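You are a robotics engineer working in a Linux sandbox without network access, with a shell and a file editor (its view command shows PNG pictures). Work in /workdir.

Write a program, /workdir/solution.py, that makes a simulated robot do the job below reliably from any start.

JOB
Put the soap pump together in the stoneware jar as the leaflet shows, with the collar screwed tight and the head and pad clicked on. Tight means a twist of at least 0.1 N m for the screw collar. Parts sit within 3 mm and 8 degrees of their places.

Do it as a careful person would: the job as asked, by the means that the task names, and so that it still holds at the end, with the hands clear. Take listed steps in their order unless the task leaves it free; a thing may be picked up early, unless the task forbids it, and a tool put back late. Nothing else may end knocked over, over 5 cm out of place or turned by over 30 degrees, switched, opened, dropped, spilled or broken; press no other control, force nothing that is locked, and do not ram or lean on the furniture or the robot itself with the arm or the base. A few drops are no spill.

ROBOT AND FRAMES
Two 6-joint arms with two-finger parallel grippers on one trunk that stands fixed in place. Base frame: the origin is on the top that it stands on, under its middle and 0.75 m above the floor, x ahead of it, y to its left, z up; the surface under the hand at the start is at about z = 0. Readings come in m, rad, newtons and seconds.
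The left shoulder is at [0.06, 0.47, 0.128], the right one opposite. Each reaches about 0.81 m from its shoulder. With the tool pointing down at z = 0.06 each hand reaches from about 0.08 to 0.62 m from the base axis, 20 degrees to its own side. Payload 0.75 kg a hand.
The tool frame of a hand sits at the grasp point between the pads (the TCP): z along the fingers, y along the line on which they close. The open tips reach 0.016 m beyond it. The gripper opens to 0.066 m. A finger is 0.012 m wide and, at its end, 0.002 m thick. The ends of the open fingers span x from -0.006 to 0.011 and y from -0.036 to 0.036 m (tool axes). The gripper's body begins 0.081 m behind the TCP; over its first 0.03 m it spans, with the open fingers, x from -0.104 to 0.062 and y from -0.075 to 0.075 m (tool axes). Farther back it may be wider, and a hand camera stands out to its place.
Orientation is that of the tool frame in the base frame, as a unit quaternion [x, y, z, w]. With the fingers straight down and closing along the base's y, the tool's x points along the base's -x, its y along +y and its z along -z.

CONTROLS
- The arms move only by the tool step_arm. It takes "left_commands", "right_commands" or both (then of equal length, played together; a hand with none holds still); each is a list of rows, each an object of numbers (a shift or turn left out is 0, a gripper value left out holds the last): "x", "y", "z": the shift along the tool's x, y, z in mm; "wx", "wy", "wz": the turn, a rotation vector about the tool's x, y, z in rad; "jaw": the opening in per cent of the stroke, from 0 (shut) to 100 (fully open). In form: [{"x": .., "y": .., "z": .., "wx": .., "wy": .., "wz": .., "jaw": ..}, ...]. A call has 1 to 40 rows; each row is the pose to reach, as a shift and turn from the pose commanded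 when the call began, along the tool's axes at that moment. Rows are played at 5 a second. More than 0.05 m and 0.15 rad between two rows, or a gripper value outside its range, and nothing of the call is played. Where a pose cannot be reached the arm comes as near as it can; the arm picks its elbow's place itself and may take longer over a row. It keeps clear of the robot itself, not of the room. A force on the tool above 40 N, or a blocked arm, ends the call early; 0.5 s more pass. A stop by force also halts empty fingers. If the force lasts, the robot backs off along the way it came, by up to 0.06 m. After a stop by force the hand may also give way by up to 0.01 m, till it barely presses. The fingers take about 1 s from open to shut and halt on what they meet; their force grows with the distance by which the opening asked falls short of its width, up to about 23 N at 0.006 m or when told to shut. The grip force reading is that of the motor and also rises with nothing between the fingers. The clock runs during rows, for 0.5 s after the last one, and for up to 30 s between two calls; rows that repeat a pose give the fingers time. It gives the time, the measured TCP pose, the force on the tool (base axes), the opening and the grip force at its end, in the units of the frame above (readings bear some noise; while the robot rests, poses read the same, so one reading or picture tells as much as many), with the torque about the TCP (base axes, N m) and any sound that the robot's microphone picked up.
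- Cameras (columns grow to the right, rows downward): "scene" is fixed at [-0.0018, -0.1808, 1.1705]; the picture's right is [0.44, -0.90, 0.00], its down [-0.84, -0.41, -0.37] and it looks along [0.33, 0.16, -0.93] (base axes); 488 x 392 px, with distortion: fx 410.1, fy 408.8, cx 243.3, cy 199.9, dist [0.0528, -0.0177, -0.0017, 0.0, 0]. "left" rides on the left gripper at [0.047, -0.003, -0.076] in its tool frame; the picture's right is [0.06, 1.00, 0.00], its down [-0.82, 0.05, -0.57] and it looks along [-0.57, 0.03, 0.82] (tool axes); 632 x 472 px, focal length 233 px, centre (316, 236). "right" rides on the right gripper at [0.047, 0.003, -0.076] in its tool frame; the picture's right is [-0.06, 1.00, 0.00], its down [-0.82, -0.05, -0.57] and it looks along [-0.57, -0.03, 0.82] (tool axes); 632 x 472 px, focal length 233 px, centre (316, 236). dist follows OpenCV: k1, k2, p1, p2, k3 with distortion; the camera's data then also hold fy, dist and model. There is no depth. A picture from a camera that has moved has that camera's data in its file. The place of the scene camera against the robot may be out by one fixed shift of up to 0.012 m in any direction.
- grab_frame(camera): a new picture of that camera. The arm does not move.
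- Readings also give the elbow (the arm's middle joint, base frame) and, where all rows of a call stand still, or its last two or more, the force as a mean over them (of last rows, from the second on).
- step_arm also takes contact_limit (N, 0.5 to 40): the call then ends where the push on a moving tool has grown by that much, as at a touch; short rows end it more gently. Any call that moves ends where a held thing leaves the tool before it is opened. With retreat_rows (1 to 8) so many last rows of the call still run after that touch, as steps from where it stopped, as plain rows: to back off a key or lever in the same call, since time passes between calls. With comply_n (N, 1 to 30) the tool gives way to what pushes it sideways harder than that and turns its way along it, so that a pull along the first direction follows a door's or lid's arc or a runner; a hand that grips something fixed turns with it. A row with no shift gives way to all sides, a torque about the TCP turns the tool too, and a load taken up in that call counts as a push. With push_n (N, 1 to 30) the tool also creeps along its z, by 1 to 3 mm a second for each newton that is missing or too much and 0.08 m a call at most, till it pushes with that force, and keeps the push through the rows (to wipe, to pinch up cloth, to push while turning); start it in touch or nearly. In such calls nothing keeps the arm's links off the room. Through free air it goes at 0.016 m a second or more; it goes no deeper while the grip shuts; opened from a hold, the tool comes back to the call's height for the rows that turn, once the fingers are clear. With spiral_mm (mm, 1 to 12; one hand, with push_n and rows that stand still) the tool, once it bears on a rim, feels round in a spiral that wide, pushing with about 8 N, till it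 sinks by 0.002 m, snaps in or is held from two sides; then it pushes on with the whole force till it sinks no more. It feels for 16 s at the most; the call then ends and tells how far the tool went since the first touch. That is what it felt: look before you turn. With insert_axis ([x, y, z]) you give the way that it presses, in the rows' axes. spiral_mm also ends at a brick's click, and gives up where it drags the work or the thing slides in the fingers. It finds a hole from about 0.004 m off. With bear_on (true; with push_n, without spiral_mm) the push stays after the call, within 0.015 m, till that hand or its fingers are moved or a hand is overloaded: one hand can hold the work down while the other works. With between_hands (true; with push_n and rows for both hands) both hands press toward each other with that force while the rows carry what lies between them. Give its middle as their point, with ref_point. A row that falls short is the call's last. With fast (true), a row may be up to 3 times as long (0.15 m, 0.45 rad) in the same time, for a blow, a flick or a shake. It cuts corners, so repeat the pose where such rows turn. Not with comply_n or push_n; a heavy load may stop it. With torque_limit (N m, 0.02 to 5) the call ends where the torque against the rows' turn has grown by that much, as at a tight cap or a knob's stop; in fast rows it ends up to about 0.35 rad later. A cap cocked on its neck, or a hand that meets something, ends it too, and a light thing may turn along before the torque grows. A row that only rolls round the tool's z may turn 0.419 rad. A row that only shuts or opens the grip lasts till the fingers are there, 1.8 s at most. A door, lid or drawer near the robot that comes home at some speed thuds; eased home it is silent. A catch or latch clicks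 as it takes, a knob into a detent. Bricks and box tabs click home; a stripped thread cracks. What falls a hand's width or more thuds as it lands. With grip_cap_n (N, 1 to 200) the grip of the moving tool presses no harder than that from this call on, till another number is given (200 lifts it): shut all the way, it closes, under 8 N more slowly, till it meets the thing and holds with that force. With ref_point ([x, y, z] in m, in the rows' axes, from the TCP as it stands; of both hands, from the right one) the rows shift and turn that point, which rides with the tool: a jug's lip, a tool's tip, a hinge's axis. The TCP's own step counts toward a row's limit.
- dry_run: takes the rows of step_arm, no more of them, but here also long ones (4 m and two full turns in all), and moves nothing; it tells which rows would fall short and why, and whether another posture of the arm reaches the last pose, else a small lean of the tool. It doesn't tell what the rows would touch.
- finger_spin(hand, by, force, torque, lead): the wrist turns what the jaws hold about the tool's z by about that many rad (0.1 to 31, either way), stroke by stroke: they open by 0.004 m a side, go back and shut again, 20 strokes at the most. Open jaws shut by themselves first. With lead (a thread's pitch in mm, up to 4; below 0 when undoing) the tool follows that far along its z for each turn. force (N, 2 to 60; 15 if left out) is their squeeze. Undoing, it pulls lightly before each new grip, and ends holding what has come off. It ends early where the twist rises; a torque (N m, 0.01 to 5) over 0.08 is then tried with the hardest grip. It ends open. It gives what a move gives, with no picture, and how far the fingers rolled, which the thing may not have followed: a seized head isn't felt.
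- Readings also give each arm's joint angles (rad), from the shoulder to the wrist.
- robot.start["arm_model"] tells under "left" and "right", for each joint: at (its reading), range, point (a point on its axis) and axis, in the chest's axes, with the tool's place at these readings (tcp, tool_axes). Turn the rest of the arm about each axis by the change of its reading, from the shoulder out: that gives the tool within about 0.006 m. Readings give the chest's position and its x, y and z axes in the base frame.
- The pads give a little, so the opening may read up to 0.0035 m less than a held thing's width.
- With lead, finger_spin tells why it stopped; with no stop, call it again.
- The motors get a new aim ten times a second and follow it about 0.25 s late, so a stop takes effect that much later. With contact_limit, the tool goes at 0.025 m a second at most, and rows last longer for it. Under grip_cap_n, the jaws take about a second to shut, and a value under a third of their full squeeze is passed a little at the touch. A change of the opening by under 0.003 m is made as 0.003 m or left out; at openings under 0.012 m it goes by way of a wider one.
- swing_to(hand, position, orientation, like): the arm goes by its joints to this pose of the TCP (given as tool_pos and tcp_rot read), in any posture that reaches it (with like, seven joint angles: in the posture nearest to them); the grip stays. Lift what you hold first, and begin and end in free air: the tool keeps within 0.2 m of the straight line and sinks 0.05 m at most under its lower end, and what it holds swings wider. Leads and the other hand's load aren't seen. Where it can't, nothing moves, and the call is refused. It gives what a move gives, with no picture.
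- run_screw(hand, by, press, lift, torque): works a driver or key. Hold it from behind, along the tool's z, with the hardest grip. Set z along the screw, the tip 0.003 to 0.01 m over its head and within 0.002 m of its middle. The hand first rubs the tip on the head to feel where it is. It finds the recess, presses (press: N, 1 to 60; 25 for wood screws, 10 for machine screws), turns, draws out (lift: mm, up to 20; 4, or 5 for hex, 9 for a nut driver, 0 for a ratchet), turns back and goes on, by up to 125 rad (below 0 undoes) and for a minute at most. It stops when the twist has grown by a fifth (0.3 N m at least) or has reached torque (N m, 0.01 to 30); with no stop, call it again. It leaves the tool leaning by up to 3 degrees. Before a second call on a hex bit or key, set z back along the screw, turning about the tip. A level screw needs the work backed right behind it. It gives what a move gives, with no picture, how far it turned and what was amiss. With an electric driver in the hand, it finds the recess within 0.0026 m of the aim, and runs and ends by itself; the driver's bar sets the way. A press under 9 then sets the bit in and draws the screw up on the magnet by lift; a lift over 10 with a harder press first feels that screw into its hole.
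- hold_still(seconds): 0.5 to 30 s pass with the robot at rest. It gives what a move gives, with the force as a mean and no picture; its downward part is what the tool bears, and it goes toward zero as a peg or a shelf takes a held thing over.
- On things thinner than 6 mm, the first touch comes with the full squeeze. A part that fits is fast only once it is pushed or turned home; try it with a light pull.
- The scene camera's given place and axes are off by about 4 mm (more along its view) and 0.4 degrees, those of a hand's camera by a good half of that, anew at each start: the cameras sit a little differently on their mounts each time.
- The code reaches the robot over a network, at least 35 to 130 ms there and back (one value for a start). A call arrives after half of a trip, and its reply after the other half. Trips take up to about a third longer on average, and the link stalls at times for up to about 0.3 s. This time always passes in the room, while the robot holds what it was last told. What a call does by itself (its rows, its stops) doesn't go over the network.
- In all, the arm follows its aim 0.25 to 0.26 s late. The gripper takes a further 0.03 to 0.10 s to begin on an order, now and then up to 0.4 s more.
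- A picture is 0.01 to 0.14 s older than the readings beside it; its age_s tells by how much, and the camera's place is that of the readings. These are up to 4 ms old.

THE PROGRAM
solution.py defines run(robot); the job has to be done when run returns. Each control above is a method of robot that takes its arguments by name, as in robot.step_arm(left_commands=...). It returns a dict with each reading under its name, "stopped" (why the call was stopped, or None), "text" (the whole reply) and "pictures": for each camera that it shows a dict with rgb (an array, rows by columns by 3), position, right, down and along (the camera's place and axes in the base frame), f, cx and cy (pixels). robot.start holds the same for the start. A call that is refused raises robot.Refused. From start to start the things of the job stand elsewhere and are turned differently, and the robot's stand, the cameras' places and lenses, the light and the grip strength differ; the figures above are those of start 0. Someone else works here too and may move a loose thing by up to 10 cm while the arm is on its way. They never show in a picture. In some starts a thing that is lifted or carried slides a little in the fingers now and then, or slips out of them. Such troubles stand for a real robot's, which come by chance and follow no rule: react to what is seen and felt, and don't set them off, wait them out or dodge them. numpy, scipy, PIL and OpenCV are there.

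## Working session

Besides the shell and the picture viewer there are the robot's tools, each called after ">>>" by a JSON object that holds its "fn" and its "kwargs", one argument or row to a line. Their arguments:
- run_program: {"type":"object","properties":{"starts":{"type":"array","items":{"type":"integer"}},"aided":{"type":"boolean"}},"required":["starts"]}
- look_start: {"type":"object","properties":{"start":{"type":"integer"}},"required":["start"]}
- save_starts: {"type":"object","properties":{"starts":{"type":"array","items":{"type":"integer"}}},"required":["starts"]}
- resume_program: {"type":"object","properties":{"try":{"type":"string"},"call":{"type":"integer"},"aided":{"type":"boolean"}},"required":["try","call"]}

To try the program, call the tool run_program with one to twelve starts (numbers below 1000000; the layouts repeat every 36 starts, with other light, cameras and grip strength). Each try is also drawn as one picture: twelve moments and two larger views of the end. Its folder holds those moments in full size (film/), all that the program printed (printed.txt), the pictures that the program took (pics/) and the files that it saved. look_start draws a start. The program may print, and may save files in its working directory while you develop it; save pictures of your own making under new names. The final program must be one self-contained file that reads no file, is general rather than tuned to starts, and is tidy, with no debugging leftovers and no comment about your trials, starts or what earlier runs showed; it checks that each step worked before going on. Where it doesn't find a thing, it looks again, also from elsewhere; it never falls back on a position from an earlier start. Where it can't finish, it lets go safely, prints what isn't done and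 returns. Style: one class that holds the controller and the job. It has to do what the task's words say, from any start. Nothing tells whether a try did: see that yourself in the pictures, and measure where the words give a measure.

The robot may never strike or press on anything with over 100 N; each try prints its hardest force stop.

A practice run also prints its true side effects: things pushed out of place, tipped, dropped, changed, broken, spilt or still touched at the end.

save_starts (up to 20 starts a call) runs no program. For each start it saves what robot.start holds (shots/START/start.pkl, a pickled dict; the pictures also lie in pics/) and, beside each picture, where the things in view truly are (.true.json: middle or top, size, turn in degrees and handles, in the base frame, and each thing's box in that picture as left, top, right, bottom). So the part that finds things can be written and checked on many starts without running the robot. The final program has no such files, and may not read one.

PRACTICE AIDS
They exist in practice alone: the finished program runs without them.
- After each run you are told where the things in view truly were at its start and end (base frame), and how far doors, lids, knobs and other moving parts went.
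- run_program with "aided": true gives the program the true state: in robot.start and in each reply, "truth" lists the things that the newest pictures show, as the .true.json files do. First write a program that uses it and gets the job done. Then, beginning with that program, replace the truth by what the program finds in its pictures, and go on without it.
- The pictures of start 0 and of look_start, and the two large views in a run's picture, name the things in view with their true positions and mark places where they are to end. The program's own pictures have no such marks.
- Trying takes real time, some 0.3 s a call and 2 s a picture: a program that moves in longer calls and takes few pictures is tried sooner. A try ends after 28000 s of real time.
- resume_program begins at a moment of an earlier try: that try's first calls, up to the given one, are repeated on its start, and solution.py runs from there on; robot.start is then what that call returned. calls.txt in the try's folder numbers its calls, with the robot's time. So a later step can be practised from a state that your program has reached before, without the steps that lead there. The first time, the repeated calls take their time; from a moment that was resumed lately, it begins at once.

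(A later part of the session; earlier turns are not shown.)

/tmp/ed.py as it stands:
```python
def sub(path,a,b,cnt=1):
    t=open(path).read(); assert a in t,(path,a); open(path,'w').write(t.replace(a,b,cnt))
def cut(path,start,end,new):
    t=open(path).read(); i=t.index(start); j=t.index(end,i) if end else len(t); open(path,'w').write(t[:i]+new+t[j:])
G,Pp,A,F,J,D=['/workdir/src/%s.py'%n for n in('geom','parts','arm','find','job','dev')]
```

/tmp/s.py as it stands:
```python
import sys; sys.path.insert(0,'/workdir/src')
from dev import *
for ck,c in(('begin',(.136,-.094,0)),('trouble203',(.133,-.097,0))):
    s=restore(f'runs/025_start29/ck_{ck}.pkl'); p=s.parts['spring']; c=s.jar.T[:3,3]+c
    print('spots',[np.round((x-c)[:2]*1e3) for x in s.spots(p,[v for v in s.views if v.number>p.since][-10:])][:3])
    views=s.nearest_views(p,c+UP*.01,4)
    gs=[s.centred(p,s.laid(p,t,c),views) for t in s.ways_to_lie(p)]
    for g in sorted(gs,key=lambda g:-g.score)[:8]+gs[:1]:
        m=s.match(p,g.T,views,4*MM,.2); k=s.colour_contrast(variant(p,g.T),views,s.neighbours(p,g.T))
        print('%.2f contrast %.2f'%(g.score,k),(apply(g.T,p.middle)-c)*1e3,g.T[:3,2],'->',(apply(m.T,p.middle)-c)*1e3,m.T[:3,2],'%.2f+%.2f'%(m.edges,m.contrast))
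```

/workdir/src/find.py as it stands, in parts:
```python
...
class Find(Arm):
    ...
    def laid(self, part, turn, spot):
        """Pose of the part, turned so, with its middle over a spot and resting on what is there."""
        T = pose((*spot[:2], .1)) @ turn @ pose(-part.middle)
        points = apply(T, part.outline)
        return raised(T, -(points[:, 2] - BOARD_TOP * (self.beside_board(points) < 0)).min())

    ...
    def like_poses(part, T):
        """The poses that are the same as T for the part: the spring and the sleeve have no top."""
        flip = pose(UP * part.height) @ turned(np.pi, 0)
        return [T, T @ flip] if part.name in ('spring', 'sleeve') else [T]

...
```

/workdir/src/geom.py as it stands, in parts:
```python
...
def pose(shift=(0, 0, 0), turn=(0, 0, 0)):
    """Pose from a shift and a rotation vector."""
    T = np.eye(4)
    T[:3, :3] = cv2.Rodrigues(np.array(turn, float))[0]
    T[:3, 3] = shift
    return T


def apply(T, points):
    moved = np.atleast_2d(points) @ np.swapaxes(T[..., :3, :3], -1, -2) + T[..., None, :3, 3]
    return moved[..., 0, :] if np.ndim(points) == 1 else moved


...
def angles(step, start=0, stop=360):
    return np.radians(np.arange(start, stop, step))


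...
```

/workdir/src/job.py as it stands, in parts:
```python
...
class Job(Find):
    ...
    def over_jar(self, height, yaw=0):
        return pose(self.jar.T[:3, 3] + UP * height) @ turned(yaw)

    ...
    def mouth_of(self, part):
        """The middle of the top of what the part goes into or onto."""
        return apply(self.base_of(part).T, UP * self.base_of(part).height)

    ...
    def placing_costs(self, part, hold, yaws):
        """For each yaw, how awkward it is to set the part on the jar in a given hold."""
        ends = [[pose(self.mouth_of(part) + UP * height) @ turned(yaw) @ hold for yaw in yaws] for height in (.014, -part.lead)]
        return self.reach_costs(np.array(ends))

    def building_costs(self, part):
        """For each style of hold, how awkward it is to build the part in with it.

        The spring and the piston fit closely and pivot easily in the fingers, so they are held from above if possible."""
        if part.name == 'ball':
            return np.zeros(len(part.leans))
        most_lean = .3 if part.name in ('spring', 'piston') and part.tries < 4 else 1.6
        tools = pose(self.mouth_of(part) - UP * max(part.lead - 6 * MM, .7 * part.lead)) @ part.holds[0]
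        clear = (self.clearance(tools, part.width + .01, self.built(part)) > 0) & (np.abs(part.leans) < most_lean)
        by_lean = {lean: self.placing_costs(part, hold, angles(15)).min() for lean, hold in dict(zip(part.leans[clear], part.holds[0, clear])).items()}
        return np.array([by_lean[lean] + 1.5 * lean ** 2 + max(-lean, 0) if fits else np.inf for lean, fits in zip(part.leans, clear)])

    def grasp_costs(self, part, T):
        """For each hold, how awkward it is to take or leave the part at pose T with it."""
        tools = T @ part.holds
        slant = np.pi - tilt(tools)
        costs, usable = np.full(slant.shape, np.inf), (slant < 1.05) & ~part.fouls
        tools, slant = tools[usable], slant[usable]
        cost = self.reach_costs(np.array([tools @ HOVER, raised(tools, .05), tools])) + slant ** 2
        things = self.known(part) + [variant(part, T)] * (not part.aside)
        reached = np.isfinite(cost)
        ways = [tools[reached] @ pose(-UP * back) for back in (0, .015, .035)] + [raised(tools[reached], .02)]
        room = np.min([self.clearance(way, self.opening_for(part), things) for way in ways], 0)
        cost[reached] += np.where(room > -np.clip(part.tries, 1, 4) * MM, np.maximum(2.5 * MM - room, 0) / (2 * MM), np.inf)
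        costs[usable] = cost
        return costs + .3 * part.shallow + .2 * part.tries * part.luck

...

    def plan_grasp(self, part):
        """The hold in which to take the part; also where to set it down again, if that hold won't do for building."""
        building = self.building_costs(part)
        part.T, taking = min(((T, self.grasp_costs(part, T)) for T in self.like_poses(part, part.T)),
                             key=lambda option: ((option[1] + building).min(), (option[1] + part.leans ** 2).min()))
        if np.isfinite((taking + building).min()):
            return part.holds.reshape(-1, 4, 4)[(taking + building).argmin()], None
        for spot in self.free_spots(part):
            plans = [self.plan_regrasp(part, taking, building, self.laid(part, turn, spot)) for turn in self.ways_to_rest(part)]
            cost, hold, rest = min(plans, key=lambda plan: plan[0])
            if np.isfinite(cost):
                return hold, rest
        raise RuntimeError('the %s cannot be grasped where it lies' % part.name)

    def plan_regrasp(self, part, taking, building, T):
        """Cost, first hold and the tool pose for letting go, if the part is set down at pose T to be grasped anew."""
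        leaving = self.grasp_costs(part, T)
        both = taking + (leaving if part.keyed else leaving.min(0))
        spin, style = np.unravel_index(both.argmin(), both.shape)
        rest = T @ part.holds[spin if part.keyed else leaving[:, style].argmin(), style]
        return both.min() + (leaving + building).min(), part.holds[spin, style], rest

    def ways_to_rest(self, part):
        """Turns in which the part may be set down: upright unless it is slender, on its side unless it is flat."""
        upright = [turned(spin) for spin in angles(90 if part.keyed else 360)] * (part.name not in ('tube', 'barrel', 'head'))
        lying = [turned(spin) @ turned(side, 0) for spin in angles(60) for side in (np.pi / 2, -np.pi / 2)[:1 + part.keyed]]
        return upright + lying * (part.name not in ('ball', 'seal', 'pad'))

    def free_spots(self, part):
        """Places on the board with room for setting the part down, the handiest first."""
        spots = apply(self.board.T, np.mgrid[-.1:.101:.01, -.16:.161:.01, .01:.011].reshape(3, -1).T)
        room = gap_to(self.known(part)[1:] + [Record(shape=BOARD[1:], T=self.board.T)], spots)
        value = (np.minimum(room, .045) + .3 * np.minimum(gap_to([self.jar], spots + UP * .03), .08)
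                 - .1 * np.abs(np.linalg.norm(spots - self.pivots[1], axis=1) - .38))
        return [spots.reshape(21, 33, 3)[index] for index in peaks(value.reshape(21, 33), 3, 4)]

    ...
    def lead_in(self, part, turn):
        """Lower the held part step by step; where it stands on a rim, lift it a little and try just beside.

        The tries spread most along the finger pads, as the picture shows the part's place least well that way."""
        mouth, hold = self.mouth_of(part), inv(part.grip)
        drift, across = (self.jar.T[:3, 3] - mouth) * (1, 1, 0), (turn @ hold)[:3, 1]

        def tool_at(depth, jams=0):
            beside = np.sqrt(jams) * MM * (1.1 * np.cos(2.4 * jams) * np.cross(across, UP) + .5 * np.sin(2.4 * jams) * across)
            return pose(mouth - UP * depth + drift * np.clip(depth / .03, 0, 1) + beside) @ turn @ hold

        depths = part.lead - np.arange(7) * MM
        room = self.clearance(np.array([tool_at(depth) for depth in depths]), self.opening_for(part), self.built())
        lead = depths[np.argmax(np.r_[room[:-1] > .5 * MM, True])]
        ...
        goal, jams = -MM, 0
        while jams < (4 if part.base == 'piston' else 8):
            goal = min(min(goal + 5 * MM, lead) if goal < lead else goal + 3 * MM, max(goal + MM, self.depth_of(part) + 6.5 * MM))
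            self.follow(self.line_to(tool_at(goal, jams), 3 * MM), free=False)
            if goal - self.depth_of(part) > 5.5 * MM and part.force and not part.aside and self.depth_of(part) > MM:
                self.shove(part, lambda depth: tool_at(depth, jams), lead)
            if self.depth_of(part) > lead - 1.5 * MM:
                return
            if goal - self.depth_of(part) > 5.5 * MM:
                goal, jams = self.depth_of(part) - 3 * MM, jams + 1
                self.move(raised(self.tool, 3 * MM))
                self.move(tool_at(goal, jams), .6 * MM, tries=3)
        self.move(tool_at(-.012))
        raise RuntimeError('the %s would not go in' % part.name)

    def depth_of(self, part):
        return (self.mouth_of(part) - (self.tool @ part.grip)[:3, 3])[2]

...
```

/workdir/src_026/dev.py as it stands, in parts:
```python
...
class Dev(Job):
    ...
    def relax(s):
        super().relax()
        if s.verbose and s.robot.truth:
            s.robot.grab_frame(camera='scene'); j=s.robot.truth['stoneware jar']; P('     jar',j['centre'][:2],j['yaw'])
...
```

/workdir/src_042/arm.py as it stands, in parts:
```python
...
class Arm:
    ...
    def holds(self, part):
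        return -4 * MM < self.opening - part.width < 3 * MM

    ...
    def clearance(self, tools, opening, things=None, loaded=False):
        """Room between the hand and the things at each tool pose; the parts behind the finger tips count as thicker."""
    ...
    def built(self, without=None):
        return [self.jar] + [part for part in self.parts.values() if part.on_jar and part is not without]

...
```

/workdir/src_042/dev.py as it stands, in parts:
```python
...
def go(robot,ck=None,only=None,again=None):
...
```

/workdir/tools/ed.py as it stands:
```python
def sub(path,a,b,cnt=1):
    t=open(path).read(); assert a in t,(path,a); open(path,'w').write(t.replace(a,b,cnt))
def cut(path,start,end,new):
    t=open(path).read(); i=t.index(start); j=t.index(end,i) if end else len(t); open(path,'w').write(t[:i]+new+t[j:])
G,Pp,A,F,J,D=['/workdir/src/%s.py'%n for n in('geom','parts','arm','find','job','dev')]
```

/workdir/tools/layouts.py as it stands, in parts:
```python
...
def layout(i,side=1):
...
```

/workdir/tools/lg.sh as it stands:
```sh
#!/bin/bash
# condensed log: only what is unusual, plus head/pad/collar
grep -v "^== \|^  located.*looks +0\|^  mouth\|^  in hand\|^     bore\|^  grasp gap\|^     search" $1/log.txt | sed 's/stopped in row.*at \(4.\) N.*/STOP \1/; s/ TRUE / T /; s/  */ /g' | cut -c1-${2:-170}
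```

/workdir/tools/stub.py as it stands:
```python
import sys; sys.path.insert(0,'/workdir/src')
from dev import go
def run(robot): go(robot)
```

```bash
cd /workdir; export OMP_NUM_THREADS=1 OPENBLAS_NUM_THREADS=1; cat > /tmp/t.py <<'E'
import sys; sys.path.insert(0,'/workdir/tools')
from layouts import *
np.set_printoptions(precision=1,suppress=True,linewidth=250)
for i in (7,12,13,15,21,23,29):
    s=layout(i,1); p=s.parts['spring']
    for n in('seal','barrel','tube','ball'): s.parts[n].on_jar=True; s.parts[n].T=s.over_jar(s.parts[n].seat)
    print(i,apply(p.T,p.middle)*1e3,p.T[:3,2])
    L=np.degrees(p.leans[::2]).round()
    if i==7: print('      ',L[3:20])
    for T in s.like_poses(p,p.T):
        c=s.grasp_costs(p,T).min(0).reshape(-1,2).min(1); print('  take',c[3:20])
    for spot in s.free_spots(p)[:2]:
        c=s.grasp_costs(p,s.laid(p,np.eye(4),spot)).min(0).reshape(-1,2).min(1); print('  leave',c[3:20],spot*1e3)
E
python /tmp/t.py
```

```text
7 [515. 204.   9.] [1. 0. 0.]
       [-120. -105.  -90.  -75.  -60.  -45.  -30.  -15.    0.   15.   30.   45.   60.   75.   90.  105.  120.]
  take [inf inf 3.8 5.8 inf inf inf inf inf inf inf inf inf 3.5 inf inf inf]
  take [inf 2.9 inf inf inf inf inf inf inf inf inf inf inf inf 4.2 4.7 inf]
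  leave [inf inf inf inf 4.6 1.7 0.6 0.2 0.9 0.2 0.5 1.8 inf inf inf inf inf] [300. 230.  10.]
  leave [inf inf inf inf 4.6 2.6 1.2 0.2 0.1 0.6 2.8 3.6 inf inf inf inf inf] [300.  40.  10.]
12 [200.  45.  10.] [ 1. -0.  0.]
  take [4.5 3.  1.5 inf inf inf inf inf inf inf inf inf inf 2.4 3.4 4.9 6.2]
  take [ inf  3.   3.9  5.3  6.8  inf  inf  inf  inf  inf 10.4  6.6  5.   3.5  1.9  1.3  inf]
  leave [inf inf inf inf 5.1 2.4 0.5 0.2 0.1 0.3 1.8 3.2 inf inf inf inf inf] [320.  50.  10.]
  leave [inf inf inf inf 4.  1.3 0.5 0.2 0.8 0.5 0.5 1.4 inf inf inf inf inf] [290. 220.  10.]
13 [519. 153.   9.] [1.  0.2 0. ]
  take [inf inf 4.6 6.2 inf inf inf inf inf inf inf inf inf 4.3 inf inf inf]
  take [inf 4.4 inf inf inf inf inf inf inf inf inf inf inf inf 5.  5.6 inf]
  leave [inf inf inf inf 5.2 2.4 0.5 0.2 0.1 0.3 1.8 3.2 inf inf inf inf inf] [320.  50.  10.]
  leave [inf inf inf inf 7.1 2.6 0.7 0.2 0.2 0.3 1.  2.6 inf inf inf inf inf] [390. 300.  10.]
15 [153. 308.   9.] [-1.  0.  0.]
  take [2.1 3.4 4.9 7.6 inf inf inf inf inf inf inf 7.5 inf 5.7 2.8 2.6 inf]
  take [inf 5.1 2.5 1.4 inf inf inf inf inf inf inf inf 2.4 2.7 4.2 7.  inf]
  leave [inf inf inf inf 5.2 2.4 0.5 0.2 0.1 0.2 1.7 3.3 inf inf inf inf inf] [270.  50.  10.]
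  leave [inf inf inf inf 4.9 2.  0.5 0.2 0.7 0.2 0.5 2.2 inf inf inf inf inf] [260. 240.  10.]
21 [160. -26.   9.] [0.9 0.4 0. ]
  take [5.1 3.5 2.  1.7 inf inf inf inf inf inf inf inf 2.5 3.  3.8 5.2 6.6]
  take [4.6 3.5 4.3 5.5 7.1 inf inf inf inf inf inf 7.  5.6 4.  2.5 1.9 inf]
  leave [inf inf inf inf 5.4 2.4 0.5 0.2 0.4 0.2 0.8 3.1 inf inf inf inf inf] [260.  90.  10.]
  leave [inf inf inf inf 6.5 2.4 0.8 0.7 1.1 0.2 1.5 3.1 inf inf inf inf inf] [410.  90.  10.]
23 [196.  31.   9.] [-1.  -0.1  0. ]
  take [4.  3.4 4.3 5.6 7.3 inf inf inf inf inf inf 7.1 5.7 3.9 2.3 2.  inf]
  take [5.1 3.4 1.8 3.3 inf inf inf inf inf inf inf inf inf 2.8 3.8 5.3 6.8]
  leave [inf inf inf inf 5.2 2.4 0.5 0.2 0.1 0.3 1.8 3.2 inf inf inf inf inf] [320.  50.  10.]
  leave [inf inf inf inf inf 2.6 1.1 1.  1.1 0.8 2.2 2.5 inf inf inf inf inf] [460.  90.  10.]
29 [466.  76.   9.] [ 1.  -0.1  0. ]
  take [inf 3.9 3.9 7.7 inf inf inf inf inf inf inf inf inf 5.9 inf inf inf]
  take [inf 3.9 inf inf inf inf inf inf inf inf inf inf inf 3.5 4.  6.3 inf]
  leave [inf inf inf inf 6.2 2.4 0.5 0.2 0.1 0.2 1.6 3.2 inf inf inf inf inf] [270.  50.  10.]
  leave [inf inf inf inf 4.  1.3 0.6 0.2 0.8 0.5 0.6 1.4 inf inf inf inf inf] [240. 220.  10.]
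```

```bash
cd /workdir; export OMP_NUM_THREADS=1 OPENBLAS_NUM_THREADS=1; cat > /tmp/e.py <<'E'
import sys; sys.path.insert(0,'tools')
from ed import *
cut(J,"    def building_costs(self, part):","    def grasp_costs(self, part, T):",'''    def building_costs(self, part):
        """For each style of hold, how awkward it is to build the part in with it.

        The spring is held from above or from the side, as its coils hide how it sits in a slanted hold."""
        if part.name == 'ball':
            return np.zeros(len(part.leans))
        tools = pose(self.mouth_of(part) - UP * max(part.lead - 6 * MM, .7 * part.lead)) @ part.holds[0]
        slanted = (np.abs(np.abs(part.leans) - .8) < .4) & (part.name == 'spring' and part.tries < 4)
        clear = (self.clearance(tools, part.width + .01, self.built(part)) > 0) & (np.abs(part.leans) < 1.6) & ~slanted
        by_lean = {lean: self.placing_costs(part, hold, angles(15)).min() for lean, hold in dict(zip(part.leans[clear], part.holds[0, clear])).items()}
        return np.array([by_lean[lean] + 1.5 * lean ** 2 + max(-lean, 0) if fits else np.inf for lean, fits in zip(part.leans, clear)])

''')
cut(J,"    def plan_grasp(self, part):","    def ways_to_rest(self, part):",'''    def plan_grasp(self, part):
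        """The hold in which to take the part; also where to set it down again, if that hold won't do for building."""
        poses, building = self.like_poses(part, part.T), self.building_costs(part)
        taking = np.array([self.grasp_costs(part, T) for T in poses])
        costs, rest = taking + building, None
        for spot in self.free_spots(part):
            if np.isinf(costs.min()):
                plans = [self.plan_regrasp(part, taking, building, self.laid(part, turn, spot)) for turn in self.ways_to_rest(part)]
                costs, rest = min(plans, key=lambda plan: plan[0].min())
        if np.isinf(costs.min()):
            raise RuntimeError('the %s cannot be grasped where it lies' % part.name)
        way, spin, style = np.unravel_index(costs.argmin(), costs.shape)
        part.T = poses[way]
        return part.holds[spin, style], rest

    def plan_regrasp(self, part, taking, building, T):
        """Costs of the first holds and the best one's tool pose for letting go, if the part is set down at T to be grasped anew."""
        leaving = self.grasp_costs(part, T)
        both = taking + (leaving if part.keyed else leaving.min(0))
        _, spin, style = np.unravel_index(both.argmin(), both.shape)
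        return both + (leaving + building).min(), T @ part.holds[spin if part.keyed else leaving[:, style].argmin(), style]

''')
E
python /tmp/e.py; (python tools/mock.py 0 18 > /tmp/m1.txt &) ; python tools/mock.py 18 36 > /tmp/m2.txt; sleep 20; cat /tmp/m1.txt /tmp/m2.txt | cut -c1-200 | grep "FAIL\|!!\|stage\|sp[3-9]"
```

```text
0 rows 2912 calls 273 21s  ba30 sp15 gu15 co15 sl15 he120 stage:head he75
4 rows 3136 calls 273 15s  ba15 sp75 co45 he75
7 rows 2995 calls 273 14s  sp75 gu15 he60
12 rows 3138 calls 282 20s  ba15 sp75 co15 sl15 he105 stage:head he60
13 rows 3007 calls 273 14s  ba15 sp75 sl15 he75
15 rows 3098 calls 273 14s  ba30 sp75 co15 he90
21 rows 2986 calls 273 14s ['ball'] ba30 sp75 sl15 he45
23 rows 2985 calls 273 14s  ba15 sp75 co15 sl15 he90
29 rows 3120 calls 273 13s  ba15 sp75 co15 sl15 he90
```

```bash
cd /workdir; cat /tmp/m1.txt | tail -2 | cut -c1-150; grep -c . runs/042_start4/calls.txt; sed -n '1,/>> piston/p' runs/042_start4/log.txt | grep -i "stop\|reach" | head; cat > solution.py <<'E'
import sys; sys.path.insert(0,'/workdir/src')
from dev import go
def run(robot): go(robot,'/workdir/runs/042_start4/ck_spring.pkl',['spring','piston','guide'])
E
```

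```text
16 rows 2994 calls 273 15s  sp15 sl15 he60
17 rows 2936 calls 273 19s  ba15 sp15 co15 sl15 he105 stage:head he75
1082
```

>>> {"fn": "resume_program", "kwargs": {
  "try": "042_start4",
  "call": 231,
  "aided": true
}}

```text
start 4: the program ran to its end; ended at 673 s after 73 calls; force stops 0; side effects: none; picture: runs/043_start4/film.png
truly, at the start (base frame, m): neck seal middle [0.265, 0.325, 0.013], turned -90.0 degrees; pump barrel middle [0.435, 0.33, 0.039], turned -90.0 degrees; dip tube middle [0.435, 0.27, 0.04], turned -90.0 degrees; valve ball middle [0.212, 0.237, 0.007], turned 124.0 degrees; pump spring middle [0.208, 0.015, 0.009], turned -92.0 degrees; piston middle [0.265, 0.005, 0.038], turned -90.0 degrees; guide ring middle [0.265, 0.255, 0.017], turned -90.0 degrees; lock sleeve middle [0.21, 0.138, 0.007], turned -50.0 degrees; screw collar middle [0.504, 0.074, 0.019], turned 68.0 degrees; spout head middle [0.512, 0.173, 0.01], turned 19.0 degrees; thumb pad middle [0.34, 0.325, 0.013], turned -90.0 degrees; bottle cap middle [0.3, -0.33, 0.081], turned -85.0 degrees; bottle cap middle [0.39, -0.335, 0.081], turned -95.0 degrees; white spray button middle [0.399, 0.446, 0.109], slid to -0.0 (shut 0.0, open 0.005); spray hood middle [0.399, 0.446, 0.106], turned -25.0 degrees; blue spray button middle [0.461, 0.436, 0.124], slid to -0.0 (shut 0.0, open 0.005)
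truly, at the end (base frame, m): neck seal middle [0.381, 0.17, 0.123], turned -26.0 degrees; pump barrel middle [0.381, 0.17, 0.101], turned -179.0 degrees; piston middle [0.381, 0.17, 0.147], turned -80.0 degrees; guide ring middle [0.381, 0.17, 0.138], turned -10.0 degrees; lock sleeve middle [0.21, 0.138, 0.007], turned -50.0 degrees; screw collar middle [0.504, 0.074, 0.019], turned 68.0 degrees; spout head middle [0.513, 0.173, 0.01], turned 20.0 degrees; stoneware jar middle [0.38, 0.17, 0.066], turned -90.0 degrees; parts board middle [0.36, 0.17, 0.022], turned -90.0 degrees; bottle cap middle [0.3, -0.33, 0.081], turned -85.0 degrees; bottle cap middle [0.39, -0.335, 0.081], turned -95.0 degrees; blue spray button middle [0.461, 0.436, 0.124], slid to -0.0 (shut 0.0, open 0.005); white spray button middle [0.399, 0.446, 0.109], slid to -0.0 (shut 0.0, open 0.005); spray hood middle [0.399, 0.446, 0.106], turned -25.0 degrees; spray top middle [0.461, 0.436, 0.061], turned 20.0 degrees; spray top middle [0.399, 0.446, 0.053], turned -25.0 degrees
truly, parts that move: white spray button slides from 0 (shut) to 5 (open) mm: -0 at the start, -0 to -0 on the way, -0 at the end; blue spray button slides from 0 (shut) to 5 (open) mm: -0 at the start, -0 to -0 on the way, -0 at the end; soap pump slides from 0 (shut) to 11 (open) mm: -0 at the start, -0 to -0 on the way, -0 at the end
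```

```bash
cd /workdir; cut -c1-220 runs/043_start4/log.txt | head -40; cp tools/stub.py solution.py
```

```text
>> spring call 231 t=0 real 0
  inspect spring True TRUE c[2. 6.] foot 115 tilt 140 yaw 27.0
  straighten spring call 233
     bore [-81 -89 -92 -92 -97 -95 -87 -70] 0.79
  inspect spring True TRUE c[0. 1.] foot 81 tilt 178 yaw 32.0
== ck spring 242
>> piston call 242 t=533 real 25
  plan piston lean 0 slant 1 
  confirm piston True [ 0.5  0.6 -0.3] tilt 0 0.68+0.37
  grasp gap 10.5 [-1.   0.  -0.1] call 249
  in hand [-0.6 -0.1 -0.1] [0 0 0] 0.79
  mouth [  0.4   1.  126. ] 0.00 call 252
  led (0.4 1.9) (1.0 0.7) (0.4 -0.1) 2/4 4/7 7/10
  inspect piston True [  0.9  -0.2 118.8] tilt 0 yaw  0.73+0.57 n218 TRUE c[1. 0.] foot 118 tilt 1 yaw -80.0
  press piston call 263
      188.3@2 183.2@2 182.0@3 181.9@3 181.6@12 179.2@10 172.5@15 189.1@-3
  inspect piston True [  0.1  -0.1 110. ] tilt 0 yaw  0.68+0.57 n166 TRUE c[0. 0.] foot 109 tilt 0 yaw -80.0
== ck piston 274
>> guide call 274 t=615 real 149
  plan guide lean 0 slant 3 
  confirm guide True [ 0.   0.1 -0.5] tilt 0 0.62+0.74
  grasp gap 18.7 [ 0.4  0.  -0.6] call 281
  in hand [-0.5 -0.1 -0. ] [0 0 0] 0.65
  mouth [  0.2   0.4 172.1] 0.00 call 283
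  led (0.6 1.1) (0.8 1.0) (-0.3 1.2) (0.6 0.6) (-0.4 -1.0) (-0.7 1.3) 2/4 10/9 15/14 19/19 24/24 29/29 35/34 39/39 42/44 48/48
  inspect guide True [  0.8   0.  120.8] tilt 1 yaw  0.63+0.71 n288 TRUE c[1. 0.] foot 121 tilt 0 yaw -10.0
== ck guide 304
FINAL seal c[1. 0.] foot 110 tilt 0 yaw -26.0 | barrel c[1. 0.] foot 62 tilt 0 yaw -179.0 | tube c[ 1. -1.] foot 15 tilt 2 yaw -84.0 | ball c[1. 0.] foot 77 tilt 156 yaw 150.0 | spring c[1. 0.] foot 81 tilt 178 yaw 32.0 
end call 304 real 268 cpu 9 {'step_arm': 253, 'grab_frame': 7}
```

>>> {"fn": "run_program", "kwargs": {
  "starts": [40,57,2,10],
  "aided": true
}}

```text
start 40: the program ran to its end; ended at 1174 s after 500 calls; force stops 0; side effects: none; picture: runs/044_start40/film.png
truly, at the start (base frame, m): neck seal middle [0.265, 0.325, 0.013], turned -90.0 degrees; pump barrel middle [0.435, 0.33, 0.039], turned -90.0 degrees; dip tube middle [0.435, 0.27, 0.04], turned -90.0 degrees; valve ball middle [0.212, 0.237, 0.007], turned 124.0 degrees; pump spring middle [0.208, 0.015, 0.009], turned -92.0 degrees; piston middle [0.265, 0.005, 0.038], turned -90.0 degrees; guide ring middle [0.265, 0.255, 0.017], turned -90.0 degrees; lock sleeve middle [0.21, 0.138, 0.007], turned -50.0 degrees; screw collar middle [0.504, 0.074, 0.019], turned 68.0 degrees; spout head middle [0.512, 0.173, 0.01], turned 19.0 degrees; thumb pad middle [0.34, 0.325, 0.013], turned -90.0 degrees; blue spray button middle [0.461, 0.436, 0.124], slid to -0.0 (shut 0.0, open 0.005); spray top middle [0.399, 0.446, 0.053], turned -25.0 degrees; spray top middle [0.461, 0.436, 0.061], turned 20.0 degrees; bottle cap middle [0.3, -0.33, 0.081], turned -85.0 degrees; slim spray bottle middle [0.399, 0.446,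 0.045], turned -25.0 degrees
truly, at the end (base frame, m): guide ring middle [0.379, 0.17, 0.137], turned -89.0 degrees; lock sleeve middle [0.373, 0.171, 0.154], turned -93.0 degrees; screw collar middle [0.379, 0.171, 0.126], turned -157.0 degrees; spout head middle [0.359, 0.17, 0.178], turned -89.0 degrees; thumb pad middle [0.378, 0.17, 0.194], turned -81.0 degrees; stoneware jar middle [0.379, 0.171, 0.066], turned -91.0 degrees; bottle cap middle [0.3, -0.33, 0.081], turned -85.0 degrees; parts board middle [0.36, 0.17, 0.022], turned -90.0 degrees; bottle cap middle [0.39, -0.335, 0.081], turned -95.0 degrees; medium travel bottle middle [0.3, -0.33, 0.043], turned -85.0 degrees; blue spray button middle [0.461, 0.436, 0.124], slid to -0.0 (shut 0.0, open 0.005); medium travel bottle middle [0.39, -0.335, 0.043], turned -95.0 degrees; spray top middle [0.461, 0.436, 0.061], turned 20.0 degrees; spray top middle [0.399, 0.446, 0.053], turned -25.0 degrees; soap pump middle [0.562, 0.451, 0.163], slid to -0.0 (shut 0.0, open 0.011); tall spray bottle middle [0.461, 0.436, 0.053], turned 20.0 degrees
truly, parts that move: blue spray button slides from 0 (shut) to 5 (open) mm: -0 at the start, -0 to -0 on the way, -0 at the end; soap pump slides from 0 (shut) to 11 (open) mm: -0 at the start, -0 to -0 on the way, -0 at the end; white spray button slides from 0 (shut) to 5 (open) mm: -0 at the start, -0 to -0 on the way, -0 at the end; pump swivel turns from 0 (shut) to 360 (open) degrees: 0 at the start, 0 to 0 on the way, 0 at the end
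The soap pump is put together.

start 57: the program ran to its end; ended at 1058 s after 497 calls; force stops 0; side effects: none; picture: runs/044_start57/film.png
truly, at the start (base frame, m): neck seal middle [0.215, 0.325, 0.013], turned -90.0 degrees; pump barrel middle [0.385, 0.33, 0.039], turned -90.0 degrees; dip tube middle [0.385, 0.27, 0.04], turned -90.0 degrees; valve ball middle [0.249, 0.127, 0.014], turned 84.0 degrees; pump spring middle [0.16, -0.026, 0.009], turned 114.0 degrees; piston middle [0.215, 0.005, 0.038], turned -90.0 degrees; guide ring middle [0.194, 0.194, 0.017], turned -88.0 degrees; lock sleeve middle [0.168, 0.14, 0.011], turned -97.0 degrees; screw collar middle [0.303, 0.04, 0.021], turned 35.0 degrees; spout head middle [0.384, 0.016, 0.019], turned -54.0 degrees; thumb pad middle [0.29, 0.325, 0.013], turned -90.0 degrees; white spray button middle [0.349, 0.446, 0.109], slid to -0.0 (shut 0.0, open 0.005); spray hood middle [0.349, 0.446, 0.106], turned -25.0 degrees; blue spray button middle [0.411, 0.436, 0.124], slid to -0.0 (shut 0.0, open 0.005); spray top middle [0.349, 0.446, 0.053], turned -25.0 degrees; spray top middle [0.411, 0.436, 0.061], turned 20.0 degrees
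truly, at the end (base frame, m): guide ring middle [0.331, 0.169, 0.137], turned -56.0 degrees; lock sleeve middle [0.325, 0.169, 0.154], turned -91.0 degrees; screw collar middle [0.33, 0.169, 0.126], turned -134.0 degrees; spout head middle [0.312, 0.169, 0.178], turned -90.0 degrees; thumb pad middle [0.332, 0.169, 0.194], turned -116.0 degrees; stoneware jar middle [0.33, 0.169, 0.066], turned -91.0 degrees; bottle cap middle [0.34, -0.335, 0.081], turned -95.0 degrees; bottle cap middle [0.25, -0.33, 0.081], turned -85.0 degrees; parts board middle [0.31, 0.17, 0.022], turned -90.0 degrees; medium travel bottle middle [0.34, -0.335, 0.043], turned -95.0 degrees; medium travel bottle middle [0.25, -0.33, 0.043], turned -85.0 degrees; blue spray button middle [0.411, 0.436, 0.124], slid to -0.0 (shut 0.0, open 0.005); white spray button middle [0.349, 0.446, 0.109], slid to -0.0 (shut 0.0, open 0.005); spray hood middle [0.349, 0.446, 0.106], turned -25.0 degrees; funnel middle [0.445, -0.32, 0.038], turned 110.0 degrees; spray top middle [0.411, 0.436, 0.061], turned 20.0 degrees
truly, parts that move: white spray button slides from 0 (shut) to 5 (open) mm: -0 at the start, -0 to -0 on the way, -0 at the end; blue spray button slides from 0 (shut) to 5 (open) mm: -0 at the start, -0 to -0 on the way, -0 at the end; soap pump slides from 0 (shut) to 11 (open) mm: -0 at the start, -0 to -0 on the way, -0 at the end; pump swivel turns from 0 (shut) to 360 (open) degrees: 0 at the start, 0 to 0 on the way, 0 at the end
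The soap pump is put together.

start 2: the program ran to its end; ended at 1035 s after 482 calls; force stops 0; side effects: none; picture: runs/044_start2/film.png
truly, at the start (base frame, m): neck seal middle [0.265, 0.325, 0.013], turned -90.0 degrees; pump barrel middle [0.435, 0.33, 0.039], turned -90.0 degrees; dip tube middle [0.435, 0.27, 0.04], turned -90.0 degrees; valve ball middle [0.302, 0.202, 0.014], turned 105.0 degrees; pump spring middle [0.33, 0.089, 0.021], turned -152.0 degrees; piston middle [0.265, 0.005, 0.038], turned -90.0 degrees; guide ring middle [0.265, 0.255, 0.017], turned -90.0 degrees; lock sleeve middle [0.229, 0.178, 0.014], turned 165.0 degrees; screw collar middle [0.493, 0.158, 0.021], turned -41.0 degrees; spout head middle [0.403, 0.041, 0.016], turned 8.0 degrees; thumb pad middle [0.34, 0.325, 0.013], turned -90.0 degrees; white spray button middle [0.399, 0.446, 0.109], slid to -0.0 (shut 0.0, open 0.005); spray hood middle [0.399, 0.446, 0.106], turned -25.0 degrees; blue spray button middle [0.461, 0.436, 0.124], slid to -0.0 (shut 0.0, open 0.005); bottle cap middle [0.3, -0.33, 0.081], turned -85.0 degrees; spray top middle [0.399, 0.446, 0.053], turned -25.0 degrees
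truly, at the end (base frame, m): guide ring middle [0.38, 0.172, 0.137], turned -79.0 degrees; lock sleeve middle [0.374, 0.172, 0.154], turned -92.0 degrees; screw collar middle [0.379, 0.171, 0.126], turned 99.0 degrees; spout head middle [0.361, 0.172, 0.178], turned -90.0 degrees; thumb pad middle [0.38, 0.171, 0.194], turned -32.0 degrees; stoneware jar middle [0.379, 0.171, 0.066], turned -92.0 degrees; bottle cap middle [0.3, -0.33, 0.081], turned -85.0 degrees; parts board middle [0.36, 0.17, 0.022], turned -90.0 degrees; bottle cap middle [0.39, -0.335, 0.081], turned -95.0 degrees; medium travel bottle middle [0.3, -0.33, 0.043], turned -85.0 degrees; blue spray button middle [0.461, 0.436, 0.124], slid to -0.0 (shut 0.0, open 0.005); medium travel bottle middle [0.39, -0.335, 0.043], turned -95.0 degrees; white spray button middle [0.399, 0.446, 0.109], slid to -0.0 (shut 0.0, open 0.005); spray hood middle [0.399, 0.446, 0.106], turned -25.0 degrees; spray top middle [0.461, 0.436, 0.061], turned 20.0 degrees; spray top middle [0.399, 0.446, 0.053], turned -25.0 degrees
truly, parts that move: white spray button slides from 0 (shut) to 5 (open) mm: -0 at the start, -0 to -0 on the way, -0 at the end; blue spray button slides from 0 (shut) to 5 (open) mm: -0 at the start, -0 to -0 on the way, -0 at the end; pump swivel turns from 0 (shut) to 360 (open) degrees: 0 at the start, 0 to 0 on the way, 0 at the end; soap pump slides from 0 (shut) to 11 (open) mm: -0 at the start, -0 to -0 on the way, -0 at the end
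The soap pump is put together.

start 10: the program ran to its end; ended at 2001 s after 589 calls; force stops 0; side effects: none; picture: runs/044_start10/film.png
truly, at the start (base frame, m): neck seal middle [0.265, 0.325, 0.013], turned -90.0 degrees; pump barrel middle [0.435, 0.33, 0.039], turned -90.0 degrees; dip tube middle [0.435, 0.27, 0.04], turned -90.0 degrees; valve ball middle [0.306, 0.231, 0.014], turned 156.0 degrees; pump spring middle [0.213, 0.064, 0.014], turned 162.0 degrees; piston middle [0.265, 0.005, 0.038], turned -90.0 degrees; guide ring middle [0.265, 0.255, 0.017], turned -90.0 degrees; lock sleeve middle [0.279, 0.14, 0.014], turned 176.0 degrees; screw collar middle [0.509, 0.002, 0.018], turned 104.0 degrees; spout head middle [0.483, 0.112, 0.015], turned -43.0 degrees; thumb pad middle [0.34, 0.325, 0.013], turned -90.0 degrees; white spray button middle [0.399, 0.446, 0.109], slid to -0.0 (shut 0.0, open 0.005); spray hood middle [0.399, 0.446, 0.106], turned -25.0 degrees; blue spray button middle [0.461, 0.436, 0.124], slid to -0.0 (shut 0.0, open 0.005); spray top middle [0.399, 0.446, 0.053], turned -25.0 degrees; spray top middle [0.461, 0.436, 0.061], turned 20.0 degrees
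truly, at the end (base frame, m): neck seal middle [0.381, 0.168, 0.123], turned -180.0 degrees; pump barrel middle [0.38, 0.169, 0.101], turned -121.0 degrees; pump spring middle [0.381, 0.169, 0.102], turned -169.0 degrees; piston middle [0.184, -0.002, 0.013], turned 95.0 degrees; guide ring middle [0.195, -0.001, 0.015], turned 97.0 degrees; lock sleeve middle [0.28, 0.14, 0.014], turned 176.0 degrees; screw collar middle [0.51, 0.002, 0.018], turned 104.0 degrees; spout head middle [0.483, 0.112, 0.015], turned -43.0 degrees; thumb pad middle [0.34, 0.325, 0.013], turned -90.0 degrees; stoneware jar middle [0.381, 0.169, 0.066], turned -90.0 degrees; dosing cup middle [0.495, -0.08, 0.024], turned -70.0 degrees; parts board middle [0.36, 0.17, 0.022], turned -90.0 degrees; bottle cap middle [0.3, -0.33, 0.081], turned -85.0 degrees; bottle cap middle [0.39, -0.335, 0.081], turned -95.0 degrees; sponge middle [0.42, -0.2, 0.016]; medium travel bottle middle [0.3, -0.33, 0.043], turned -85.0 degrees
truly, parts that move: white spray button slides from 0 (shut) to 5 (open) mm: -0 at the start, -0 to -0 on the way, -0 at the end; blue spray button slides from 0 (shut) to 5 (open) mm: -0 at the start, -0 to -0 on the way, -0 at the end; soap pump slides from 0 (shut) to 11 (open) mm: -0 at the start, -0 to -0 on the way, -0 at the end; pump swivel turns from 0 (shut) to 360 (open) degrees: 0 at the start, 0 to 0 on the way, 0 at the end
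Trying again, as the guide would not go in.
Trying again, as the guide would not go in.
Trying again, as the piston fell off.
Trying again, as the piston would not go in.
Trying again, as the piston was not found.
Trying again, as the piston was not found.
Trying again, as the piston was not found.
Trying again, as the piston was not found.
Trying again, as the piston was not found.
```

```bash
cd /workdir; sed -n '/>> spring/,/piston was not found/p' runs/044_start10/log.txt | grep -v "search" | cut -c1-420 | head -70
```

```text
>> spring call 147 t=347 real 467
  plan spring lean 0 slant 2 
  confirm spring True [ 0.8  0.2 -0.1] tilt 2 0.52+0.41
  grasp gap 18.0 [-0.   0.  -0.8] call 156
  in hand [-0.   0.1  0.4] [ 0 -1  0] 0.64
  mouth [  0.4   0.5 126.7] 0.00 call 158
  led (-1.2 -0.1) (-0.9 -0.6) (-0.1 0.1) 6/4 10/9 15/14
     bore [-78 -84 -89 -94 -96 -93 -88 -69] 0.29
  inspect spring True TRUE c[-1.  0.] foot 82 tilt 0 yaw -165.0
== ck spring 168
>> piston call 168 t=386 real 519
  plan piston lean 0 slant 1 
  confirm piston True [ 0.4  0.6 -0.3] tilt 0 0.67+0.34
  grasp gap 10.7 [-0.3  0.  -0.6] call 174
  in hand [-0.5 -0.1 -0. ] [0 0 0] 0.74
  mouth [ -0.7   0.7 126.5] 0.00 call 177
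  led (-0.9 0.4) (-0.9 0.8) (-0.9 -0.6) (-0.1 -0.8) (1.3 -0.5) (1.1 -0.0) 2/3 8/7
  inspect piston True [ -0.8   0.1 109.4] tilt 0 yaw  0.64+0.54 n170 TRUE c[0. 0.] foot 109 tilt 1 yaw -59.0
  press piston call 191
      180.2@2 174.9@2 172.0@4 171.9@6 171.6@10 171.3@13 190.6@1
  inspect piston True [ -0.4   0.2 109.3] tilt 0 yaw  0.66+0.53 n162 TRUE c[0. 0.] foot 109 tilt 0 yaw -59.0
== ck piston 201
>> guide call 201 t=460 real 600
  plan guide lean 0 slant 2 
  confirm guide True [-0.1  0.1 -0.4] tilt 0 0.53+0.78
  grasp gap 18.6 [1.5 0.  0.1] call 207
  in hand [-0.7 -0.1 -0.2] [0 0 0] 0.60
  mouth [ -0.4   0.4 171.4] 0.00 call 209
  led (0.4 1.5) (0.8 1.0) (0.4 -0.0) 4/4 6/9 8/13 12/15 14/18 16/20 16/22 (2.0 -1.5) (0.9 -0.6) (0.7 -1.0) (0.6 -1.0) 16/18 17/22 (1.9 -2.3) (1.4 -1.2) (0.4 -0.5) (0.4 0.3) 16/19 19/23 21/25 23/28 23/29 (2.2 -1.6) (1.2 -0.6) (0.8 0.2) (-1.1 1.2) 23/25 26/30 26/32 (-0.6 0.7) (0.7 -1.0) (1.2 -1.4) (1.0 -2.3) (-1.0 0.4)
!! TROUBLE call 246 RuntimeError: the guide would not go in < ['put_on', 'lead_in'] TRUE c[-1.  0.] foot 180 tilt 1 yaw -69.0
== ck trouble246 246
  in hand [-0.  -0.   0.2] [0 0 0] 0.53
  mouth [  0.8  -4.1 172. ] 0.00 call 250
  led (-1.9 -1.4) (-0.2 -0.2) 4/4 9/9 10/14 12/17 14/19 16/21 17/23 (0.9 2.2) (-1.6 0.2) (-1.9 0.2) (0.1 0.6) 17/19 19/23 22/26 23/29 (1.3 0.9) (0.0 2.7) 23/25 23/29 (1.1 3.5) (-1.4 4.0) (-1.7 3.0) (-1.9 4.5) 27/25 29/30 34/35 39/40 41/45 41/47 (0.2 3.6) (0.3 3.4) (0.6 3.1) (0.5 2.9) (-0.8 -1.0)
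!! TROUBLE call 286 RuntimeError: the guide would not go in < ['put_on', 'lead_in'] TRUE c[ 0. -6.] foot 182 tilt 1 yaw -68.0
== ck trouble286 286
>> piston call 294 t=614 real 1077
  inspect piston False [  0.1  -1.5 110. ] tilt 2 yaw  0.16+-0.02 n96 TRUE c[ -58. -123.] foot 0 tilt 0 yaw -171.0
  inspect piston False [  0.1  -1.5 110. ] tilt 2 yaw  0.16+-0.01 n186 TRUE c[ -58. -123.] foot 0 tilt 0 yaw -171.0
  located piston [ -61.  -122.5   11.3] tilt 98 looks +0 2s TRUE c[ -58. -123.] foot 0 tilt 0 yaw -171.0
!! not seen; fell off: True
!! TROUBLE call 301 RuntimeError: the piston fell off < ['put_on', 'lead_in', 'assemble'] TRUE c[ -58. -123.] foot 0 tilt 0 yaw -171.0
== ck trouble301 301
  plan piston lean 90 slant 8 
  confirm piston False [0.6 0.8 1.8] tilt 93 0.08+0.02
  located piston [ -58.1 -121.7    0.1] tilt 1 looks +0 1s TRUE c[ -58. -123.] foot 0 tilt 0 yaw -171.0
  plan piston lean 0 slant 1 
  confirm piston True [-0.5 -1.7 -0.1] tilt 0 0.66+0.39
  grasp gap 10.4 [ 0.9  0.  -1.2] call 312
  in hand [-6.9  1.2  0.6] [-1 -5 -5] 0.45
  mouth [  0.1   1.  126.2] 0.00 call 314
  led (-0.2 1.5) (-0.6 -0.3) 1/3 2/7 2/8 2@15N 2@4N (1.0 -1.0) (-0.9 0.4) 2/4 2/7 2/8 2@14N 2@2N (0.8 -0.5) (0.3 -1.3) (0.6 -1.4) (0.2 -1.0) 2/4 2/7 2/8 2@13N 2@3N (1.8 0.1) (1.1 0.4) 2/4 2/7 2/9 2@14N 2@0N (1.7 0.1) (-1.3 -0.1) (-1.3 -0.3) (-2.1 -1.4) 2/4 2/7 2/8 2@13N 2@3N (0.0 -0.9) (2.6 -0.5) (2.4 -0.4) 3/4 3/7 3/9 3@13N 3@5N (3.0 -0.1) (-0.3 0.9) 2/5 2/7 3/9 3@14N 3@2N (-0.2 0.4) (-1.3 -2.5) (0.2 -0.7) (-0.7 -0.
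!! TROUBLE call 382 RuntimeError: the piston would not go in < ['put_on', 'lead_in', 'assemble', 'put_on', 'lead_in'] TRUE c[-7. -2.] foot 139 tilt 15 yaw 117.0
== ck trouble382 382
>> barrel call 390 t=782 real 1441
  inspect barrel True [ 0.2  0.2 62.2] tilt 0 yaw  0.66+0.65 n124 TRUE c[-1.  0.] foot 62 tilt 0 yaw -121.0
== ck barrel 393
  plan piston lean 0 slant 0 
  confirm piston False [ 0.9 -4.1 -3.6] tilt 0 0.25+-0.00
!! TROUBLE call 422 RuntimeError: the piston was not found < ['put_on', 'lead_in', 'assemble', 'fetch', 'locate'] TRUE c[-197. -171.] foot -14 tilt 103 yaw 95.0
```

View /workdir/runs/044_start10/sheet1.png

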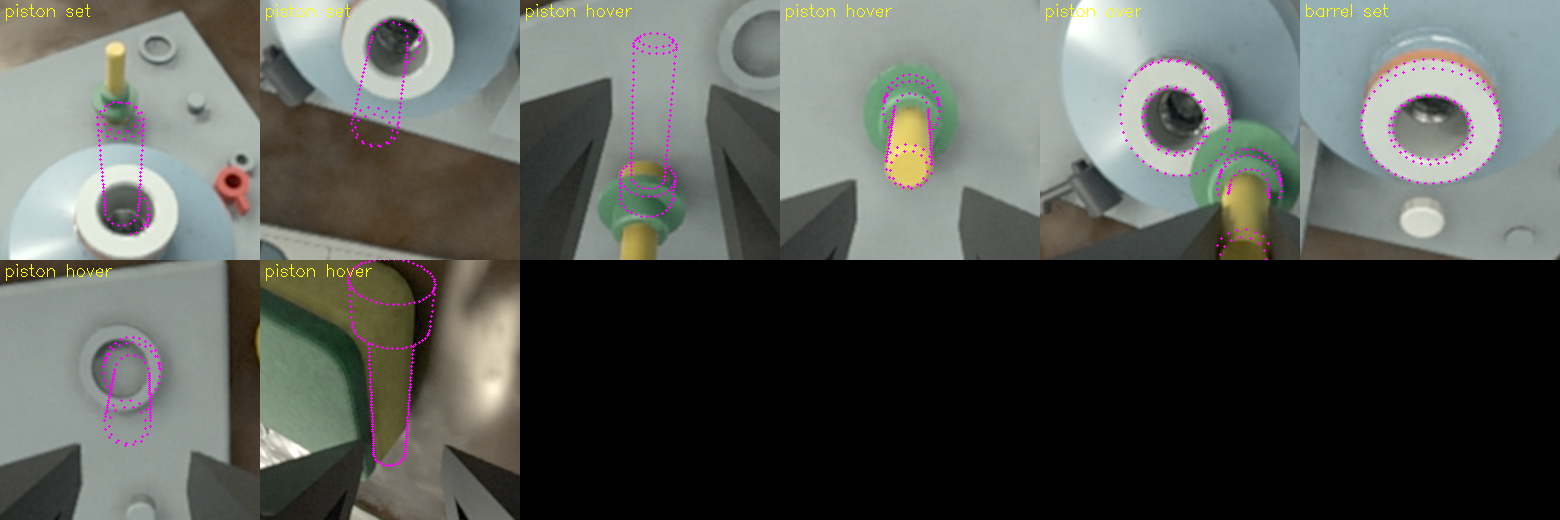

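```bash
cd /workdir; export OMP_NUM_THREADS=1 OPENBLAS_NUM_THREADS=1; cat > /tmp/e.py <<'E'
import sys; sys.path.insert(0,'tools')
from ed import *
sub(J,"""        The tries spread most along the finger pads, as the picture shows the part's place least well that way.\"\"\"
""","""        The tries spread most along the finger pads, as the picture shows the part's place least well that way.
        A part that binds on the stem is left there to be pressed down, since lifting it would draw the piston out.\"\"\"
""")
sub(J,"""            if goal - self.depth_of(part) > 5.5 * MM:
                goal, jams =""","""            if goal - self.depth_of(part) > 5.5 * MM:
                if part.base == 'piston' and part.press is not None and self.depth_of(part) > 6 * MM:
                    return self.relax()
                goal, jams =""")
E
python /tmp/e.py; cat > solution.py <<'E'
import sys; sys.path.insert(0,'/workdir/src')
from dev import go
def run(robot): go(robot,'/workdir/runs/044_start10/ck_piston.pkl',['guide','collar','sleeve'])
E
for s in 40 57 2; do echo "=== $s"; bash tools/lg.sh runs/044_start$s 200 | grep "led\|!!\|press\|straight\|turn_to\|stroke\|STOP\|False\|end call" | sed 's/([^)]*) *//g' | cut -c1-150; done
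```

```text
=== 40
 led 1/3 1/4 3/7
 press seal call 43
 press seal call 54
 led 4/4 9/9 12/14 19/19 24/24 28/29 34/34 38/39 45/44 49/49 54/54 56/56
 led 3/4 8/9 14/14 20/19 25/24 29/29 34/34 38/39 43/44 49/49 55/54 59/59
 led 2/3
 led 4/4 9/9 13/13
 led 3/4 6/7
 press piston call 180
 led 4/4 8/9 16/14 20/19 25/24 28/29 35/34 39/39 47/44
 led 3/4 9/9 13/14 19/19 23/24 28/29 32/34 37/39 43/44 48/49 52/54 55/57 59/60
 stroke [ 0.5 -2. ] 12/6 6/5 9/6 9/9 8/9 6/6 8/7 11/8 9/12 12/9 10/9 6/12 12/8 7/9 8/8 9/10 10/7 6/11 9/8 11/10 8/8 6/6 7/4 5/6 | sank 4.0 free 0.08 T
 stroke [0.2 0.2] 4/7 9/9 8/12 6/11 9/11 7/11 9/9 11/7 10/8 10/8 11/10 8/10 13/9 12/6 7/7 7/8 9/8 11/8 12/8 13/7 10/6 11/7 13/8 11/9 | sank 3.5 free 0
 stroke [0.3 0.4] 33/7 46/7 | sank -0.2 free 0.09 T c[0. 0.] foot 105 tilt 0 yaw -157.0
 led 3/4 11/9 16/14 21/19 25/24 29/29
 turn_to_front sleeve call 363
 turn_to_front sleeve call 376
 led 4/4 6/9 7/11 10/14
 turn_to_front head call 418
 press head call 435
 press sleeve call 451
 led 5/3
 press pad call 488
end call 500 real 1903 cpu 116 {'swing_to': 3, 'step_arm': 1686, 'grab_frame': 56}
=== 57
 led 1/4 1/7 0/3 0/4 2/7 4/9
 press seal call 48
 press seal call 59
 led 4/4 10/9 16/14 16/19 23/23 28/28 33/33 38/38 43/43 47/48 52/53 56/56
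 led 5/4 9/9 13/14 19/19 25/24 31/29 35/34 40/39 46/44 49/49 55/54 59/59
 led 3/3
 led 4/4 8/9
 led 0/3 0/7 0/2 0/7 2/2 6/7
 press piston call 209
 led 5/4 10/9 12/14 20/19 25/24 30/29 33/34 37/39 45/44 47/48
 confirm collar False [ 1.3 -0.4 -0.2] tilt 0 0.02+-0.11
 confirm collar False [-1.4 -0.8 -0.2] tilt 0 0.04+0.06
 led 2/2 9/7 12/12 18/17 22/22 28/27 35/32 39/37 43/42 48/47 51/52 59/57
 stroke [0.2 0.1] 8/10 10/9 10/11 8/8 11/10 12/10 15/8 12/8 9/7 7/8 9/8 8/6 11/8 10/11 9/11 7/10 10/7 5/7 11/9 5/8 11/6 8/10 9/6 6/7 | sank 3.5 free 0
 stroke [0.3 0.5] 8/9 6/10 11/7 11/7 11/8 9/7 8/10 12/7 11/10 11/7 9/8 10/7 10/7 9/10 8/10 7/7 8/7 14/8 7/9 10/6 8/6 11/10 7/6 43/11 53/7 | sank 3.3 f
 led 2/2 7/7 13/12 17/17 23/22 28/27
 led 1/4 2/8 2@10N 2@14N 2@0N 2/2 6/7 8/11 10/14
 turn_to_front head call 429
 press head call 443
 led 3/2
 press pad call 484
end call 497 real 1749 cpu 119 {'swing_to': 2, 'step_arm': 1537, 'grab_frame': 43}
=== 2
 led 0/3 1/4 2/7 2/8 1/4 1/4 2/7 2/9 1/4 3/7
 press seal call 57
 press seal call 70
 led 5/4 9/9 15/14 18/19 22/24 30/29 35/34 41/39 45/44 50/49 55/54
 led 5/4 10/9 15/14 17/19 22/24 28/28 33/33 35/38 43/42 46/47 51/52 56/57 58/59
 led 3/2
 led 3/4 9/9 13/13
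 led 2/3 5/7 6/10
 press piston call 202
 led 4/3 8/8 13/13 19/18 23/23 27/28 33/33 37/38 42/43 48/48
 led 3/4 10/9 13/14 18/19 23/24 28/29 34/34 39/39 43/44 49/49 54/54 57/57
 stroke [-0.6 0.2] 5/10 9/10 3/9 6/9 10/7 5/9 8/9 6/10 9/7 5/9 4/7 7/7 6/8 8/11 6/10 5/8 5/9 5/10 5/11 8/8 6/8 4/7 8/9 8/8 | sank 3.1 free 0.06 T c[0.
 stroke [-0.5 -0.5] 11/6 7/9 7/8 6/7 4/6 6/6 6/8 5/8 4/7 5/8 3/7 3/7 10/7 8/6 4/9 10/9 6/8 6/7 10/7 8/6 8/5 6/8 11/6 51/8 56/8 | sank 3.7 free 0.06 T 
 led 5/4 10/9 15/14 21/19 25/24 30/29
 led 3/4 7/9 8/11 10/14
 turn_to_front head call 401
 press head call 417
 press sleeve call 434
 led 0/3 4/6
 press pad call 469
end call 482 real 1745 cpu 92 {'swing_to': 2, 'step_arm': 1575, 'grab_frame': 41}
```

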